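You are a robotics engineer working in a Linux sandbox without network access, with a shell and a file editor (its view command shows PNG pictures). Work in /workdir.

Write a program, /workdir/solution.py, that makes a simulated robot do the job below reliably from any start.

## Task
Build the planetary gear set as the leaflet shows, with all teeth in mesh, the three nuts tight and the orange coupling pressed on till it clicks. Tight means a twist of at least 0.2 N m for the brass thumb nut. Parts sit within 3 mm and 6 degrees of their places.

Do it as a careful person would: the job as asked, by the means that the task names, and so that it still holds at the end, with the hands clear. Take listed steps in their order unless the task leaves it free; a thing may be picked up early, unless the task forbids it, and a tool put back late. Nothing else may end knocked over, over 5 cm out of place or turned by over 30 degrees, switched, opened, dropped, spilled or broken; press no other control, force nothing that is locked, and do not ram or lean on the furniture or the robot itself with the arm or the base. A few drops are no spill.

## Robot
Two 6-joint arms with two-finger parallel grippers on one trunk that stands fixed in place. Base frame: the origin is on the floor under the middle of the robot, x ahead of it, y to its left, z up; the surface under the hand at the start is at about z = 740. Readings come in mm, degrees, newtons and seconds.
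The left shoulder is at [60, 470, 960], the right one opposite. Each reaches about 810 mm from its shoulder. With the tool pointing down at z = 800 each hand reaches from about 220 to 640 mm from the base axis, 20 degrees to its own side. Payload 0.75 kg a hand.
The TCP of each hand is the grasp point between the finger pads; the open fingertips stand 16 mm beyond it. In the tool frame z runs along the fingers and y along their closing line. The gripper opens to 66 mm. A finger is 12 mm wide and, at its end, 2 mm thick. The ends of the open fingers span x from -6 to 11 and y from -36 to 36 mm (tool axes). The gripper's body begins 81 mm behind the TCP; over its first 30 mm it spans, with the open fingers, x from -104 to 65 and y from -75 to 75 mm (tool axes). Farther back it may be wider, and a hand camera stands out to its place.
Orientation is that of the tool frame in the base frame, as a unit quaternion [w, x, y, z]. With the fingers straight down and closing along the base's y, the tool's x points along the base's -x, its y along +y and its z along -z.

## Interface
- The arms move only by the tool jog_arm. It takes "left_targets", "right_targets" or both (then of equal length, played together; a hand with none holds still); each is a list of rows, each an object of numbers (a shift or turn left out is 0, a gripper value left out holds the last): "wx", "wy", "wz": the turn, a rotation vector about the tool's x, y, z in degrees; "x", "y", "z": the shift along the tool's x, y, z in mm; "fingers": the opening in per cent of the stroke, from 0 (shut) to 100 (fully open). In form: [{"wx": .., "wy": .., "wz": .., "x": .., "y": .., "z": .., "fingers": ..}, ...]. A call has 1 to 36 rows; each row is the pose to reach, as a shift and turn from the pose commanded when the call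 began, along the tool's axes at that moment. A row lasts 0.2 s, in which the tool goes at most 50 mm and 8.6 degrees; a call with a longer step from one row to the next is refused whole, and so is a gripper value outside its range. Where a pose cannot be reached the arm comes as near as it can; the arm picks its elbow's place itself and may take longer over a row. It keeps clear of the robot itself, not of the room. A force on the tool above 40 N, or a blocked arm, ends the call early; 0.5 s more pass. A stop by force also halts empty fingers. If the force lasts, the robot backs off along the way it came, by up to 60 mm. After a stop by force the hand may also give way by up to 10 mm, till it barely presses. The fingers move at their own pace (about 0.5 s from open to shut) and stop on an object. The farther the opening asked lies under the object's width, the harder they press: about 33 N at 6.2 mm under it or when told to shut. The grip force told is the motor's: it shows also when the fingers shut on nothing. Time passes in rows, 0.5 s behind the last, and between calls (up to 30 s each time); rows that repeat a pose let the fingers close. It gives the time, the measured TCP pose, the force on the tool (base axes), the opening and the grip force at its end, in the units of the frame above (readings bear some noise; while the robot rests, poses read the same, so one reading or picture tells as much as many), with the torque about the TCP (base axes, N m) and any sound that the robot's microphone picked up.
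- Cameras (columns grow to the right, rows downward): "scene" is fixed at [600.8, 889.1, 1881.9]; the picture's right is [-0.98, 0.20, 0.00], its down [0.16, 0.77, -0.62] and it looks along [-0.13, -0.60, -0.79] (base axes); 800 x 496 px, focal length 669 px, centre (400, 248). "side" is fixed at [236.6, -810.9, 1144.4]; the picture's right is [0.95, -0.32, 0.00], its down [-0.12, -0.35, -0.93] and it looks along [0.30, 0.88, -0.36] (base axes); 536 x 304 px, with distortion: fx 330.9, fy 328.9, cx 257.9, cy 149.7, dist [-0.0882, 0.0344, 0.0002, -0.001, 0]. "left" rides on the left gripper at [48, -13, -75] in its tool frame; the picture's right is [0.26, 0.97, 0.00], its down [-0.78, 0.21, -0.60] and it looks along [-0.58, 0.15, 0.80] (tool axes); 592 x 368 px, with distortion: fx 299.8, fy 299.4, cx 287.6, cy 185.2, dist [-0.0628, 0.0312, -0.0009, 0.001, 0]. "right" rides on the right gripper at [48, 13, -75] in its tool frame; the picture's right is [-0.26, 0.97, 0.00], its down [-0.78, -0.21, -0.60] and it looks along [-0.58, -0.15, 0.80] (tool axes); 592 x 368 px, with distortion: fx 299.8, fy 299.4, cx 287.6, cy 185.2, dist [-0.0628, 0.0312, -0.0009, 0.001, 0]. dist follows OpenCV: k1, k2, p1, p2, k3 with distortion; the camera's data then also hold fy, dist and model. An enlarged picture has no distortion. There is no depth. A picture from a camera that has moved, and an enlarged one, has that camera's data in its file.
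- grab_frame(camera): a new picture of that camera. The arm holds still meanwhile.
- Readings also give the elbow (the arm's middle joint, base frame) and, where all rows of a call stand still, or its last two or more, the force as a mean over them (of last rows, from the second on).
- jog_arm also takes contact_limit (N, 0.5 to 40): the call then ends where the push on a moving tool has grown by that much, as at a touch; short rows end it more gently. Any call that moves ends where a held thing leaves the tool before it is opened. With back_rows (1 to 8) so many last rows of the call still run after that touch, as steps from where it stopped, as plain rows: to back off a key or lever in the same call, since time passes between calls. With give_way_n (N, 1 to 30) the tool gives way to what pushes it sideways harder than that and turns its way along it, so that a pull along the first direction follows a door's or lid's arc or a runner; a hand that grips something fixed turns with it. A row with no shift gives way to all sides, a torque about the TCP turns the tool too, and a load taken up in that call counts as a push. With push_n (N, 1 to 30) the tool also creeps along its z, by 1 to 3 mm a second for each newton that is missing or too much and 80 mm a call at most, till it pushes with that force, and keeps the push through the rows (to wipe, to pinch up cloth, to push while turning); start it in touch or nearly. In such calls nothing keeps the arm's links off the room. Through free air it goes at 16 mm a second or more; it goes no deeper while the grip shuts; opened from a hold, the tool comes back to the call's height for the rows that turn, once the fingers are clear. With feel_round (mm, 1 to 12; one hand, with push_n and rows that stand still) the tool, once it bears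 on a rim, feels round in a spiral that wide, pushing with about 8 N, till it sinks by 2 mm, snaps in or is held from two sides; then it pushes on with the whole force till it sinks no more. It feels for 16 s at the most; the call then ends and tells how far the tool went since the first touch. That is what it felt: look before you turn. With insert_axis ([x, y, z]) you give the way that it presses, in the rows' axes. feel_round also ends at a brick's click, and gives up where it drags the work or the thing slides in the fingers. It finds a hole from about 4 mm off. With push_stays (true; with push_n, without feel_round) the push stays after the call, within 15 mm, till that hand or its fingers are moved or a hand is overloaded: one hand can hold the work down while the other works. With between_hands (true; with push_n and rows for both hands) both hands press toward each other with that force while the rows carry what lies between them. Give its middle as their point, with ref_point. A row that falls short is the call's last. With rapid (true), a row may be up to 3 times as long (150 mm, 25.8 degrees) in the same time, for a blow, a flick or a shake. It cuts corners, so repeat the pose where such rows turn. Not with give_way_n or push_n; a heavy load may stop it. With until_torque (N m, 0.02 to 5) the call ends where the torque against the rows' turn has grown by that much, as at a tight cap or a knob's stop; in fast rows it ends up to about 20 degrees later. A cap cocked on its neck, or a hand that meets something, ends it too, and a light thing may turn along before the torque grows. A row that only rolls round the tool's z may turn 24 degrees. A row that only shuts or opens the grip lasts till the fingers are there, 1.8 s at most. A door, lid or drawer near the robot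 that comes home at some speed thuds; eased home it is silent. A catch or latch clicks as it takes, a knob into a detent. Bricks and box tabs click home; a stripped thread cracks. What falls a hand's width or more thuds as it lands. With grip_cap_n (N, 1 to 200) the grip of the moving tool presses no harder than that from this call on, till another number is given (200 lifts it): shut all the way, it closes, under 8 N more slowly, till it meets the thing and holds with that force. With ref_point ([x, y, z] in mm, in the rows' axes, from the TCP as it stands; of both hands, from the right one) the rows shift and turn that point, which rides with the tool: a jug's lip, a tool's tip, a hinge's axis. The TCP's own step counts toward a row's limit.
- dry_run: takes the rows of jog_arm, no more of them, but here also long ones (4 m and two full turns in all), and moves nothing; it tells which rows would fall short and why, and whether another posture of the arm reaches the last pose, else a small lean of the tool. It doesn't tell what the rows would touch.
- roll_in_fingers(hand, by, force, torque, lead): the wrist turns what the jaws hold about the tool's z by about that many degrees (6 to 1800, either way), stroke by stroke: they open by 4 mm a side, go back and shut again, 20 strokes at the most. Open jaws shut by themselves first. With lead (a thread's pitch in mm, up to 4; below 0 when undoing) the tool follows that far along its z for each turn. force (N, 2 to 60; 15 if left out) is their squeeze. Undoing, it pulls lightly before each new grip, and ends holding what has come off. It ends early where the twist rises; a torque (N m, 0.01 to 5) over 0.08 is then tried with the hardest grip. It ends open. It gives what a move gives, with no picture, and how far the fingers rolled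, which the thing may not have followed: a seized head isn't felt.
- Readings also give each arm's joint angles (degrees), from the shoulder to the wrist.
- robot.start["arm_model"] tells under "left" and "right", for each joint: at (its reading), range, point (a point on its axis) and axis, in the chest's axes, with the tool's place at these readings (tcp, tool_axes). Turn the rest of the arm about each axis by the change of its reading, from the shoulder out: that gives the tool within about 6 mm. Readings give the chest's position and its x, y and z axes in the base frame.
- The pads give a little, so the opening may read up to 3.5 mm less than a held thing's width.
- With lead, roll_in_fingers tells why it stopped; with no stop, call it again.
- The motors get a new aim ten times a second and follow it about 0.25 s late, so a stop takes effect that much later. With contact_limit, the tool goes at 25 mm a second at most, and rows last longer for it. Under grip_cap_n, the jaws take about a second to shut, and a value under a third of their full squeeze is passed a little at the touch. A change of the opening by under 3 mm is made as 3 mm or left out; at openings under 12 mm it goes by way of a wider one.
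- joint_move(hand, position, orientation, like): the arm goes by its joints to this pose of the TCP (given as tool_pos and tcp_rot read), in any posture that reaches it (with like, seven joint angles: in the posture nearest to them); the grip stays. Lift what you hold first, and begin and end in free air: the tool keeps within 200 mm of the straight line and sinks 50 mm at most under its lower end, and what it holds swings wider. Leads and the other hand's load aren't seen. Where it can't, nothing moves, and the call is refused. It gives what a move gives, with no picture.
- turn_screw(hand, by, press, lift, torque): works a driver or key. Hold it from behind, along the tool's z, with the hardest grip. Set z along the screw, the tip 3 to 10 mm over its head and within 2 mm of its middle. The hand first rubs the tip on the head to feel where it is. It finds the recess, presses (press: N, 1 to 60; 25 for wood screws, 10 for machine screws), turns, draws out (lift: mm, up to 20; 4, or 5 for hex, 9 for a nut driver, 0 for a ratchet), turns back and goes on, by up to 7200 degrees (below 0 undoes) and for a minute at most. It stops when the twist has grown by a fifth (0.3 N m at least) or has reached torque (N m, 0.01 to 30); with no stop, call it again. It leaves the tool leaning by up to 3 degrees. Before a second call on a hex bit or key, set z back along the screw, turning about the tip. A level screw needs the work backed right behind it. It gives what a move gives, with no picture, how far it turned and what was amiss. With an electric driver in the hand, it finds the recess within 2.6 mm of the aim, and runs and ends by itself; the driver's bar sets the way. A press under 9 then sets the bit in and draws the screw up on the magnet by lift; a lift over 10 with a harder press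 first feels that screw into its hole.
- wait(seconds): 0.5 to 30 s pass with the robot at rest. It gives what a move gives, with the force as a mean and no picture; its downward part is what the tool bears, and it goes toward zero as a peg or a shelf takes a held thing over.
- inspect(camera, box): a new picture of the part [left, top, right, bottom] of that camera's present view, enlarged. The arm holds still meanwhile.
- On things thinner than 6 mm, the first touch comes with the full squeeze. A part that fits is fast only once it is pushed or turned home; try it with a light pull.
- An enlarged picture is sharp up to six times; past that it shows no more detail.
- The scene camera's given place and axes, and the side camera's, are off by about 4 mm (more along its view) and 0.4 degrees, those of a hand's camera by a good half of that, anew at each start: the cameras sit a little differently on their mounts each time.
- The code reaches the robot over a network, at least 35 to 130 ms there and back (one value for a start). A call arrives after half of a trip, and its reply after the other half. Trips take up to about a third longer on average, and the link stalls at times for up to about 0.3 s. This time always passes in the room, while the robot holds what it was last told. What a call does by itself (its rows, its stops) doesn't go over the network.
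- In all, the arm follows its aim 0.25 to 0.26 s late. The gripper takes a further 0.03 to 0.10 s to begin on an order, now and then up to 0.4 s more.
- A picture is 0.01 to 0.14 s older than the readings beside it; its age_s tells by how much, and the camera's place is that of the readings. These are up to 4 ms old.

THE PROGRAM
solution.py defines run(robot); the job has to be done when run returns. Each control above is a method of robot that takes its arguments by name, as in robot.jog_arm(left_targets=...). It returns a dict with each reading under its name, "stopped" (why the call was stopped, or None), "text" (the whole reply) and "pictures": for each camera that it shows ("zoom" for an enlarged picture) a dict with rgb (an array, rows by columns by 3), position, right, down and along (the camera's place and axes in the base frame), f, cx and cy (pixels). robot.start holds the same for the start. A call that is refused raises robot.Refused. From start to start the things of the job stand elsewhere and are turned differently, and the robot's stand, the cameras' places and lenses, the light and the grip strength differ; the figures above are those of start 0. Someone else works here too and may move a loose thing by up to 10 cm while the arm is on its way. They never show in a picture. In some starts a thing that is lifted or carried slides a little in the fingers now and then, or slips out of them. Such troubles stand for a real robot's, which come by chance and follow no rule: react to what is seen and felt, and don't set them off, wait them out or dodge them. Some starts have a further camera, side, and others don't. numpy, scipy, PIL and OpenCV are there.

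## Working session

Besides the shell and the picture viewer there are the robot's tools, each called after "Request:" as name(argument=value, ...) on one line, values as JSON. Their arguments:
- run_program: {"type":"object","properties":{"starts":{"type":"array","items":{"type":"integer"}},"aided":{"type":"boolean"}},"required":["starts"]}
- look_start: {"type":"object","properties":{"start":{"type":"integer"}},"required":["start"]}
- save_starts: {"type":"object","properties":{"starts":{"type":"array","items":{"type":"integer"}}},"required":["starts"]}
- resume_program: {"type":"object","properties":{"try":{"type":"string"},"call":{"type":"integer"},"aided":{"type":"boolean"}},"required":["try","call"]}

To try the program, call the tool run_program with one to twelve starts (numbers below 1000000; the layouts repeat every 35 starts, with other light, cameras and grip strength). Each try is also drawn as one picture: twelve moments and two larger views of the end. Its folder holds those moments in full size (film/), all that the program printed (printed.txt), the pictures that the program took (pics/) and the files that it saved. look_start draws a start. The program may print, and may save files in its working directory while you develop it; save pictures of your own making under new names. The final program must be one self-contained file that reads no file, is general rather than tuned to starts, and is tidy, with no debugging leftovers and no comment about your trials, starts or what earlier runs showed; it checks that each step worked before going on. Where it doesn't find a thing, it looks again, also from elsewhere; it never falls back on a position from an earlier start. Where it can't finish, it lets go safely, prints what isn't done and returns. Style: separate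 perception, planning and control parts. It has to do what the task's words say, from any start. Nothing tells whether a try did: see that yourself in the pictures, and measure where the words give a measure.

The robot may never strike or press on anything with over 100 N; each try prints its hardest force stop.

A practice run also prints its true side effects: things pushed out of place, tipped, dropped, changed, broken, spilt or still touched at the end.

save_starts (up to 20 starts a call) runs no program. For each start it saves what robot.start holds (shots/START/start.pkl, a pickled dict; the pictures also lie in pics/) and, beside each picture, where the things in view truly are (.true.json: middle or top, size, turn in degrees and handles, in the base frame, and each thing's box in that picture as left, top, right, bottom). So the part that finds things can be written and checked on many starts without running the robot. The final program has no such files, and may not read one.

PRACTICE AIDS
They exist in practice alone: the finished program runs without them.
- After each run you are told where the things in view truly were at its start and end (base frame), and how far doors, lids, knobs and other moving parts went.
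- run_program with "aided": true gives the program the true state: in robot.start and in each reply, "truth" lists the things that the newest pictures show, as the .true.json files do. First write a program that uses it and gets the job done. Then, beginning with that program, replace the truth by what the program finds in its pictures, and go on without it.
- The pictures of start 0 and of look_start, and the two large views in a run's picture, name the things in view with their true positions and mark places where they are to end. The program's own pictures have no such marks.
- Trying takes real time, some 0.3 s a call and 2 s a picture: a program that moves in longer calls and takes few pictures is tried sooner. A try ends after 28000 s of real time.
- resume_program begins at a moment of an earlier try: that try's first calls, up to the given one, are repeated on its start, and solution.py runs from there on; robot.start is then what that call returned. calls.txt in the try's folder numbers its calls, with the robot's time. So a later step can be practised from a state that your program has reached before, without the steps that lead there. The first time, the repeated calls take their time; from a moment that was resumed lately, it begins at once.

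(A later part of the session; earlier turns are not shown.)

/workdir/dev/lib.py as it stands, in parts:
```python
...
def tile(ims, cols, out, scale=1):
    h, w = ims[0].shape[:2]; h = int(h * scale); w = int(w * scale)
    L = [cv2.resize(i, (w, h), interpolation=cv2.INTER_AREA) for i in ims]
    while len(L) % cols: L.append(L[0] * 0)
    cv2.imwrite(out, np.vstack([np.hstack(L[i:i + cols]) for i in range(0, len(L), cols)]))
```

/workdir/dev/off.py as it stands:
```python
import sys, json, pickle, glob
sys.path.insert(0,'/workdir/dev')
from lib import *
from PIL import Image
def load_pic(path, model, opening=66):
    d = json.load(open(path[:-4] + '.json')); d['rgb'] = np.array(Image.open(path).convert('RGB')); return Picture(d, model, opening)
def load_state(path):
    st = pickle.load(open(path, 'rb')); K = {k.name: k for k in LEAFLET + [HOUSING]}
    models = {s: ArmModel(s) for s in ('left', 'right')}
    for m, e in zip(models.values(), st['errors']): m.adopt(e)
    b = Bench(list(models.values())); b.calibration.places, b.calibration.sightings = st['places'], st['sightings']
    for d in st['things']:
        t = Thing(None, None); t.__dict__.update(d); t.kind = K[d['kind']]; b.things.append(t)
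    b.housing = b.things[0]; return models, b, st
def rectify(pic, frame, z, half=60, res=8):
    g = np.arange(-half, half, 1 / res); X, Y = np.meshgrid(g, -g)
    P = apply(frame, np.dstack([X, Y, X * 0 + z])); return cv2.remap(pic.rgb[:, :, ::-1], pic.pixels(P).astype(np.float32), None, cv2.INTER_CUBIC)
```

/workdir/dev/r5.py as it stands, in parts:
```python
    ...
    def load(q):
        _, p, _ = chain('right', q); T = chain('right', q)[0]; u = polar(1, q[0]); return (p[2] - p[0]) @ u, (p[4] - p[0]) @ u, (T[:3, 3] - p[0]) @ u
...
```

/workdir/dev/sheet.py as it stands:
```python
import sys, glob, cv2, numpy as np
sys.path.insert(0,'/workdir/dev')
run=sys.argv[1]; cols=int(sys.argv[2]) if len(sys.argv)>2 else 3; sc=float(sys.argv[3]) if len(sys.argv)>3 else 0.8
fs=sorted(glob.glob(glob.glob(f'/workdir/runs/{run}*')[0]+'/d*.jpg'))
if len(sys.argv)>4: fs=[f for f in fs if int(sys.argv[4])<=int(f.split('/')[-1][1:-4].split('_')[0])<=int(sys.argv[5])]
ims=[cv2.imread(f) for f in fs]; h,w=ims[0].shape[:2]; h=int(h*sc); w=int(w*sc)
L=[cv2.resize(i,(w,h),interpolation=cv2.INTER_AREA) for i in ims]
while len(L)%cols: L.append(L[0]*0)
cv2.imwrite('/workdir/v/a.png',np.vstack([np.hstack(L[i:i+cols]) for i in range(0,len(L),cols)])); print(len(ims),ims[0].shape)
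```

```bash
cd /workdir; head -24 runs/035_start0/printed.txt | cut -c1-200; python dev/sheet.py 035 3 0.7
```

```text
start t 757.4 w 33.9 0.0 q6 -157.6 lag -0.17 Tz -0.04 F [ 1.5 -0.1  0.6] tcp [-1.62  2.22 19.03]
  nut 0.92 [-0.2  -0.04 -0.05 -0.27 -0.16  0.  ]
stopped in row 36 (left hand): the torque grew by the amount asked; the commanded pose is now the measured one
slow t 767.4 w 24.6 33.4 q6 -22.2 lag 0.00 Tz -0.11 F [-3.2  1.7  0.8] tcp [ 1.66  0.1  18.89]
eased t 768.6 w 24.6 32.8 q6 -22.6 lag 0.42 Tz -0.11 F [ 0.9 -0.1 -0.1] tcp [ 1.78  0.09 18.9 ]
more t 769.6 w 24.6 33.2 q6 -22.3 lag 2.12 Tz 0.2 F [ 1.7 -1.3 -0.1] tcp [ 1.74  0.1  18.87]
more t 770.6 w 24.6 33.2 q6 -21.1 lag 2.92 Tz 0.32 F [-4.9  1.7  0.3] tcp [ 1.75  0.11 18.86]
more t 771.7 w 24.6 32.6 q6 -19.1 lag 2.89 Tz 0.35 F [-6.3  2.7 -2.8] tcp [ 1.65  0.01 18.87]
more t 772.7 w 24.6 33.4 q6 -17.2 lag 3.05 Tz 0.36 F [-4.1  2.7 -0.2] tcp [ 1.55 -0.09 18.87]
more t 774.0 w 24.6 32.9 q6 -15.5 lag 3.33 Tz 0.4 F [-1.7  0.7 -0.3] tcp [ 1.65 -0.1  18.87]
more t 775.0 w 24.6 32.9 q6 -13.6 lag 3.39 Tz 0.4 F [ 3.1 -2.9  0.1] tcp [ 1.75 -0.2  18.98]
more t 776.0 w 24.6 32.9 q6 -11.6 lag 3.42 Tz 0.37 F [-5.2  2.5 -4.3] tcp [ 1.46 -0.2  18.98]
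more t 777.0 w 24.6 32.6 q6 -9.6 lag 3.45 Tz 0.37 F [ 3.4 -3.   0.7] tcp [ 1.76 -0.41 18.98]
more t 778.1 w 25.0 32.7 q6 -7.2 lag 3.06 Tz 0.33 F [-5.3  3.3 -1.6] tcp [ 1.37 -0.28 19.07]
more t 779.1 w 25.0 33.1 q6 -4.8 lag 2.67 Tz 0.31 F [ 2.1 -2.6  0.8] tcp [ 1.27 -0.69 19.08]
eased t 780.1 w 25.0 33.1 q6 -5.0 lag 0.10 Tz -0.12 F [-1.3  1.7 -0.9] tcp [ 1.27 -0.69 19.08]
open t 781.2 w 33.9 0.1 q6 -5.8 lag 0.91 Tz -0.06 F [ 2.6 -3.2 -0.2] tcp [ 1.06 -1.   19.18]
  nut 0.93 [-0.82 -0.06 -0.37  0.14 -0.19 -0.  ]
saved nut1 call 565 t 786.4
relay 0.4884140273976913 Grasp(cost=np.float64(0.44183851489371756), heading=np.float64(28.576283839709323), lean=0, side=0)
 found 0.83 [-1.82  0.93 -1.64]
 grasp err [-0.49  0.39  0.11] [-0.49  0.39  0.11] width 36.2 F 32.8 moved [-0.21 -0.18 -0.38]
  held 0.76 n91 [-0.36  0.5  -0.52  0.11  0.06  0.01]
 lifted None 36.2 [-0.4  0.  -7.6]
12 (373, 592, 3)
```

View /workdir/v/a.png

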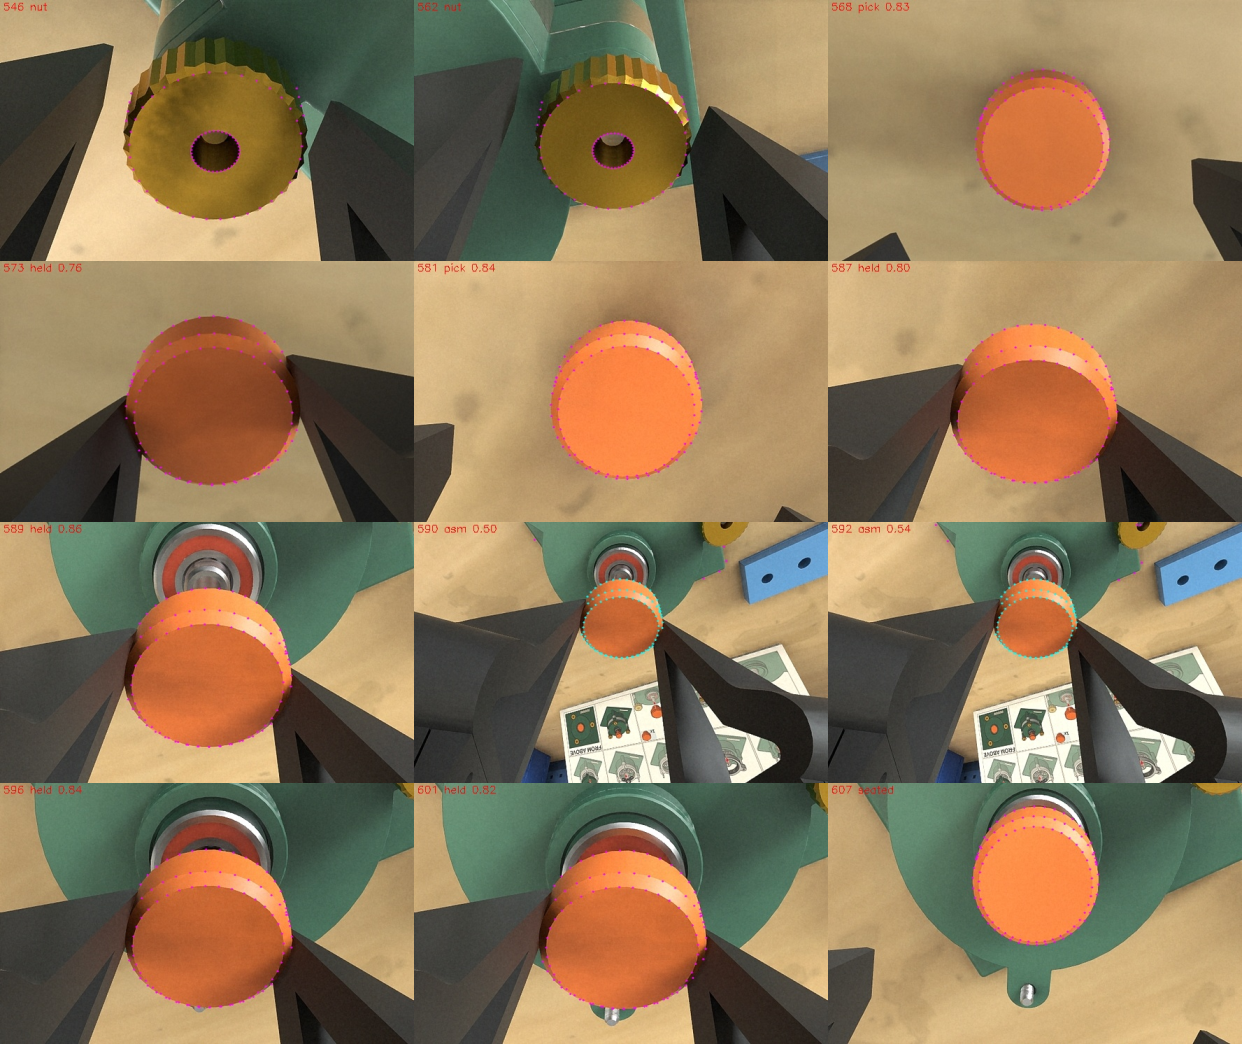

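```bash
cd /workdir; grep -n -A32 '^drag' runs/015_start0/printed.txt | cut -c1-190 | head -40; python - <<'E'
import json,glob
T=json.load(open('shots/0/pics/000_scene.true.json')); print(T.keys()); print(T['things'][0])
import collections
C=collections.defaultdict(list)
for f in glob.glob('shots/*/pics/*.true.json'):
    for t in json.load(open(f))['things']: C[t['name']].append(t)
for k,v in C.items(): print(k,len(v),v[0]['size'])
E
```

```text
2:drag Grasp(cost=np.float64(1.028208944122149), heading=np.float64(29.665439119511788), lean=0, side=1) pull 126.97680598224122
3-err [-0.35 -1.13  1.74]
4-None 9.3 [-5.   5.4  6.5]
5-0 done 0.0 [-2.06  1.93  0.45] [-1.76 -1.74  0.06] [ 25.3 -24.5  -6.7] [0. 0. 0. 0. 0. 0.] None
6-1 done 2.8 [-7.57  6.58  0.48] [-1.02 -0.88  0.28] [ 24.2 -24.6  -6.6] [ 0.13 -0.3   0.61  0.06  1.18  0.14] None
7-2 done 9.8 [-12.43  10.86   0.69] [-0.67 -0.44  0.62] [-7.9  7.8 -1.5] [ 0.3  -0.51  1.09  0.15  1.72  0.45] stopped in row 2 (left hand): the force on the tool passed its limit at 40 N (t
8-3 done 16.2 [-13.58  12.55   1.08] [-1.64 -1.44  0.52] [ 24.1 -25.  -12.5] [0. 0. 0. 0. 0. 0.] None
9-4 done 18.2 [-18.16  17.44   1.08] [-1.38 -1.01  0.24] [ 22.6 -23.1 -14.9] [ 0.29 -0.39  0.87  0.13  0.82  0.55] None
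10-5 done 24.9 [-23.65  23.45   1.36] [-0.57 -0.47  0.34] [-9.9  8.  -1.8] [ 0.56 -0.41  1.05  0.34  1.68  0.86] stopped in row 2 (left hand): the force on the tool passed its limit at 40 N 
11-6 done 33.0 [-23.93  24.09   1.54] [-1.72 -1.74  0.38] [ 21.4 -21.8 -12.2] [0. 0. 0. 0. 0. 0.] None
12-7 done 33.6 [-28.17  29.01   1.95] [-1.28 -1.04  0.12] [ 19.4 -21.  -13. ] [ 0.44 -0.34  0.83  0.04  0.98  0.65] None
13-8 done 40.1 [-33.52  36.14   2.46] [-0.85 -0.33 -0.23] [ 19.9 -22.8  -9.6] [ 0.8  -0.32  1.04  0.2   1.74  1.01] None
14-9 done 49.0 [-39.64  43.89   2.89] [-0.87 -0.29 -0.44] [ 19.1 -23.8 -10.4] [ 1.1  -0.31  1.34  0.47  1.92  1.03] None
15-10 done 58.9 [-44.78  52.2    3.2 ] [-0.48 -0.52 -0.6 ] [ 17.9 -24.2 -16.1] [ 1.39 -0.17  1.46  0.79  2.14  0.9 ] None
16-11 done 68.6 [-50.9   61.03   3.54] [-0.48 -0.59 -0.78] [ 19.8 -22.7  -7.4] [ 1.74 -0.06  1.69  0.79  2.23  0.89] None
17-12 done 79.4 [-52.73  64.4    3.51] [-0.58 -0.12 -0.9 ] [ 20.3 -25.9  -8.7] [2.06 0.18 1.73 0.77 2.42 0.75] None
18-housing 0.7827762169846941 [431.73 105.72 740.  ] -92.2373723256801
19-housing 0.7733610899623452 [431.51 105.69 740.  ] -92.25136531503206
20-saved drag call 54 t 99.8
21-large bearing left cost 5.1 [  0.38 -46.88   6.     0.  ] plan 0.3s
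22- found 0.89 [-7.04 -6.6   0.3 ]
23- grasp err [-0.4  -0.95  0.01] [-0.58  0.2  -0.98] width 40.6 F 33.3 moved [ 0.34 -0.11  0.07]
24-  held 0.87 n168 [-0.38 -0.22 -0.14 -0.03  0.12 -0.01]
25- lifted None 40.6 [ 1.9  0.1 -6.7]
26-  held 0.88 n168 [ 0.01  0.02  0.02  0.07 -0.06 -0.01]
27-  align 0.75 n171 [-1.21 -1.36 15.93 -0.1   0.19 -0.21] H [ 0.1  -0.06  0.14  0.02  0.03 -0.04]
28-  align 0.76 n160 [-0.52  0.08 12.54 -0.21  0.01 -0.  ] H [ 0.16  0.02  0.04 -0.01  0.02 -0.07]
29-  align 0.76 n155 [ 0.5   1.5  10.54  0.23 -0.23  0.01] H [ 0.02 -0.12  0.2  -0.06  0.01 -0.07]
30-  align 0.75 n153 [-0.12 -0.47  9.32 -0.02  0.2   0.14] H [-0.01  0.02 -0.01 -0.02  0.02 -0.06]
31-  align 0.73 n156 [-0.19 -0.11  9.21  0.23 -0.07  0.07] H [ 0.03 -0.09  0.21 -0.01  0.03 -0.06]
32-  held 0.87 n162 [-0.11  0.07  0.12  0.15  0.18  0.  ]
33-  down None [-0.19  0.23  1.21  0.29  0.24 -0.18] [-4.9  4.1  8.3]
34-  seated 0.91 [-0.26  0.21  0.58  0.12 -0.1  -0.18] z 30.580239229958693
dict_keys(['time_s', 'things'])
{'name': 'gear housing', 'centre': [489.0, 44.0, 790.0], 'size': [168.0, 160.0, 101.0], 'yaw': -92.0, 'tilt': 0, 'foot_top_z': [740.0, 841.0], 'box': [326, 210, 412, 295]}
gear housing 140 [168.0, 160.0, 101.0]
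large bearing 140 [42.0, 42.0, 12.0]
planet carrier 140 [65.0, 72.0, 44.0]
planet pin 420 [10.0, 10.0, 33.0]
bronze bush 420 [22.0, 22.0, 17.0]
planet gear 420 [33.0, 34.0, 15.0]
ring gear 140 [132.0, 134.0, 18.0]
sun gear shaft 140 [33.0, 34.0, 71.0]
carrier top 140 [64.0, 71.0, 10.0]
housing cover 140 [132.0, 134.0, 32.0]
```

```bash
cd /workdir/dev; cat > t.py <<'E'
from off import *
ims=[]
for i in range(0,35):
    s=pickle.load(open(f'../shots/{i}/start.pkl','rb'))
    if i%3==1: ims.append(s['pictures']['left']['rgb'][:,:,::-1])
    if i<35: print(i,np.round(s['left_tool_pos']),np.round(s['right_tool_pos']),s['pictures']['left']['f'], end=' | ')
tile(ims,3,'../v/a.png',0.9)
E
python t.py
```

```text
0 [ 330.  126. 1028.] [ 356. -219. 1072.] 299.8 | 1 [ 301.  185. 1081.] [ 281.  -64. 1077.] 299.8 | 2 [367. 198. 993.] [ 269. -104. 1068.] 299.8 | 3 [340.  91. 984.] [ 351. -226. 1074.] 299.8 | 4 [ 263.  122. 1077.] [ 330. -125.  991.] 299.8 | 5 [ 273.   95. 1067.] [ 316. -156. 1075.] 299.8 | 6 [ 330.  126. 1030.] [ 355. -220. 1054.] 299.8 | 7 [ 363.  206. 1016.] [340. -94. 994.] 299.8 | 8 [383. 165. 984.] [ 410. -248.  987.] 299.8 | 9 [ 388.  292. 1006.] [347. -58. 963.] 299.8 | 10 [ 282.   65. 1053.] [ 322. -145. 1053.] 299.8 | 11 [ 259.  129. 1086.] [ 331. -122. 1017.] 299.8 | 12 [ 377.  273. 1048.] [ 334. -112. 1045.] 299.8 | 13 [ 358.  216. 1069.] [ 276.  -81. 1067.] 299.8 | 14 [ 323.  143. 1054.] [ 340.  -92. 1018.] 299.8 | 15 [ 333.  116. 1028.] [ 334. -111.  964.] 299.8 | 16 [348.  48. 963.] [ 410. -322. 1022.] 299.8 | 17 [344.  74. 988.] [ 303. -183. 1082.] 299.8 | 18 [392. 137. 963.] [ 333. -117. 1025.] 299.8 | 19 [ 324.  141. 1039.] [ 377. -178. 1001.] 299.8 | 20 [ 340.  243. 1069.] [349. -45. 961.] 299.8 | 21 [ 356.  218. 1038.] [343. -80. 993.] 299.8 | 22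 [ 275.   88. 1066.] [ 348. -232. 1030.] 299.8 | 23 [ 285.   41. 1042.] [ 460. -322.  994.] 299.8 | 24 [ 361.  210. 1006.] [ 390. -146.  963.] 299.8 | 25 [ 282.   61. 1050.] [ 414. -263.  992.] 299.8 | 26 [350.  33. 961.] [ 372. -353. 1014.] 299.8 | 27 [ 341.   88. 1020.] [ 370. -192.  990.] 299.8 | 28 [ 328.  130. 1005.] [ 367. -197. 1012.] 299.8 | 29 [ 306.  178. 1066.] [347. -59. 962.] 299.8 | 30 [351.  26. 961.] [ 408. -309. 1024.] 299.8 | 31 [ 345.   72. 1030.] [ 386. -263. 1018.] 299.8 | 32 [ 340.   92. 1027.] [ 342. -240. 1018.] 299.8 | 33 [ 318.  153. 1046.] [ 279.  -75. 1080.] 299.8 | 34 [ 361.  211. 1062.] [ 318. -154. 1024.] 299.8 | 
```

View /workdir/v/a.png

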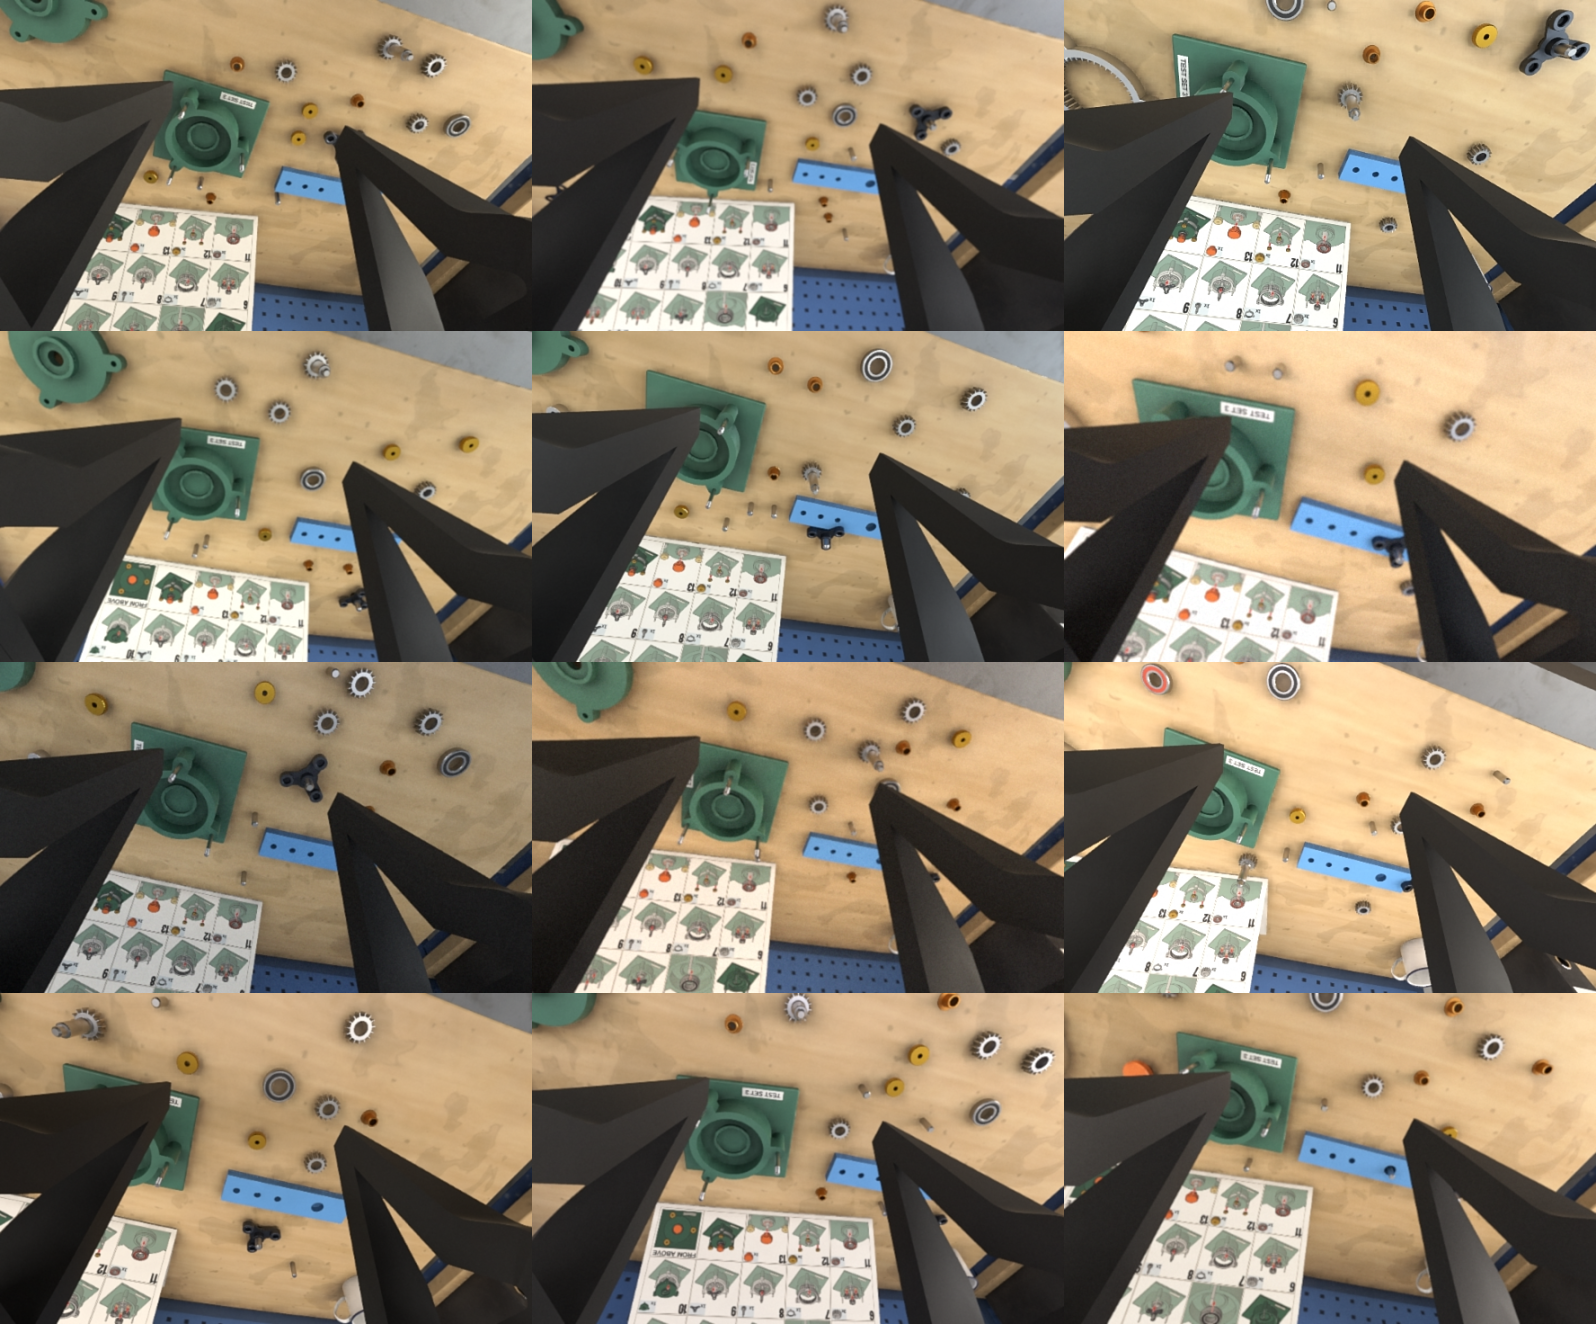

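```bash
cd /workdir/dev; cat > t.py <<'E'
from off import *
ims=[]
for i in (1,7,10,16,19,22,25,28,5):
    s=pickle.load(open(f'../shots/{i}/start.pkl','rb')); rgb=s['pictures']['left']['rgb']
    tone=cv2.GaussianBlur(np.log(rgb.astype(np.float32)+20),(0,0),0.9)
    c=np.dstack([tone[...,0]-tone[...,1],tone[...,2]-tone[...,1]])
    warm=(c[...,0]>0.03)&(c[...,1]<-0.08)&(tone[...,1]>4.3); m=np.median(c[warm],0); L=np.median(tone[...,1][warm])
    d=c-m; print(i,m,L, np.percentile(np.linalg.norm(d[warm],axis=1),[50,80,90]))
    im=np.dstack([128+d[...,1]*600,128-(d[...,0]+d[...,1])*300,128+d[...,0]*600]); ims.append(np.clip(im,0,255).astype(np.uint8))
tile(ims,3,'../v/a.png',0.9)
E
python t.py
```

```text
1 [ 0.15 -0.28] 5.1984215 [0.02 0.04 0.11]
7 [ 0.12 -0.24] 5.329079 [0.02 0.03 0.06]
10 [ 0.14 -0.27] 5.2474337 [0.02 0.03 0.04]
16 [ 0.16 -0.23] 5.4110155 [0.02 0.04 0.05]
19 [ 0.12 -0.22] 5.0602913 [0.02 0.03 0.04]
22 [ 0.19 -0.28] 5.2302537 [0.02 0.04 0.17]
25 [ 0.15 -0.25] 5.4369893 [0.02 0.05 0.12]
28 [ 0.17 -0.26] 5.213044 [0.02 0.03 0.05]
5 [ 0.16 -0.23] 5.1219015 [0.02 0.03 0.05]
```

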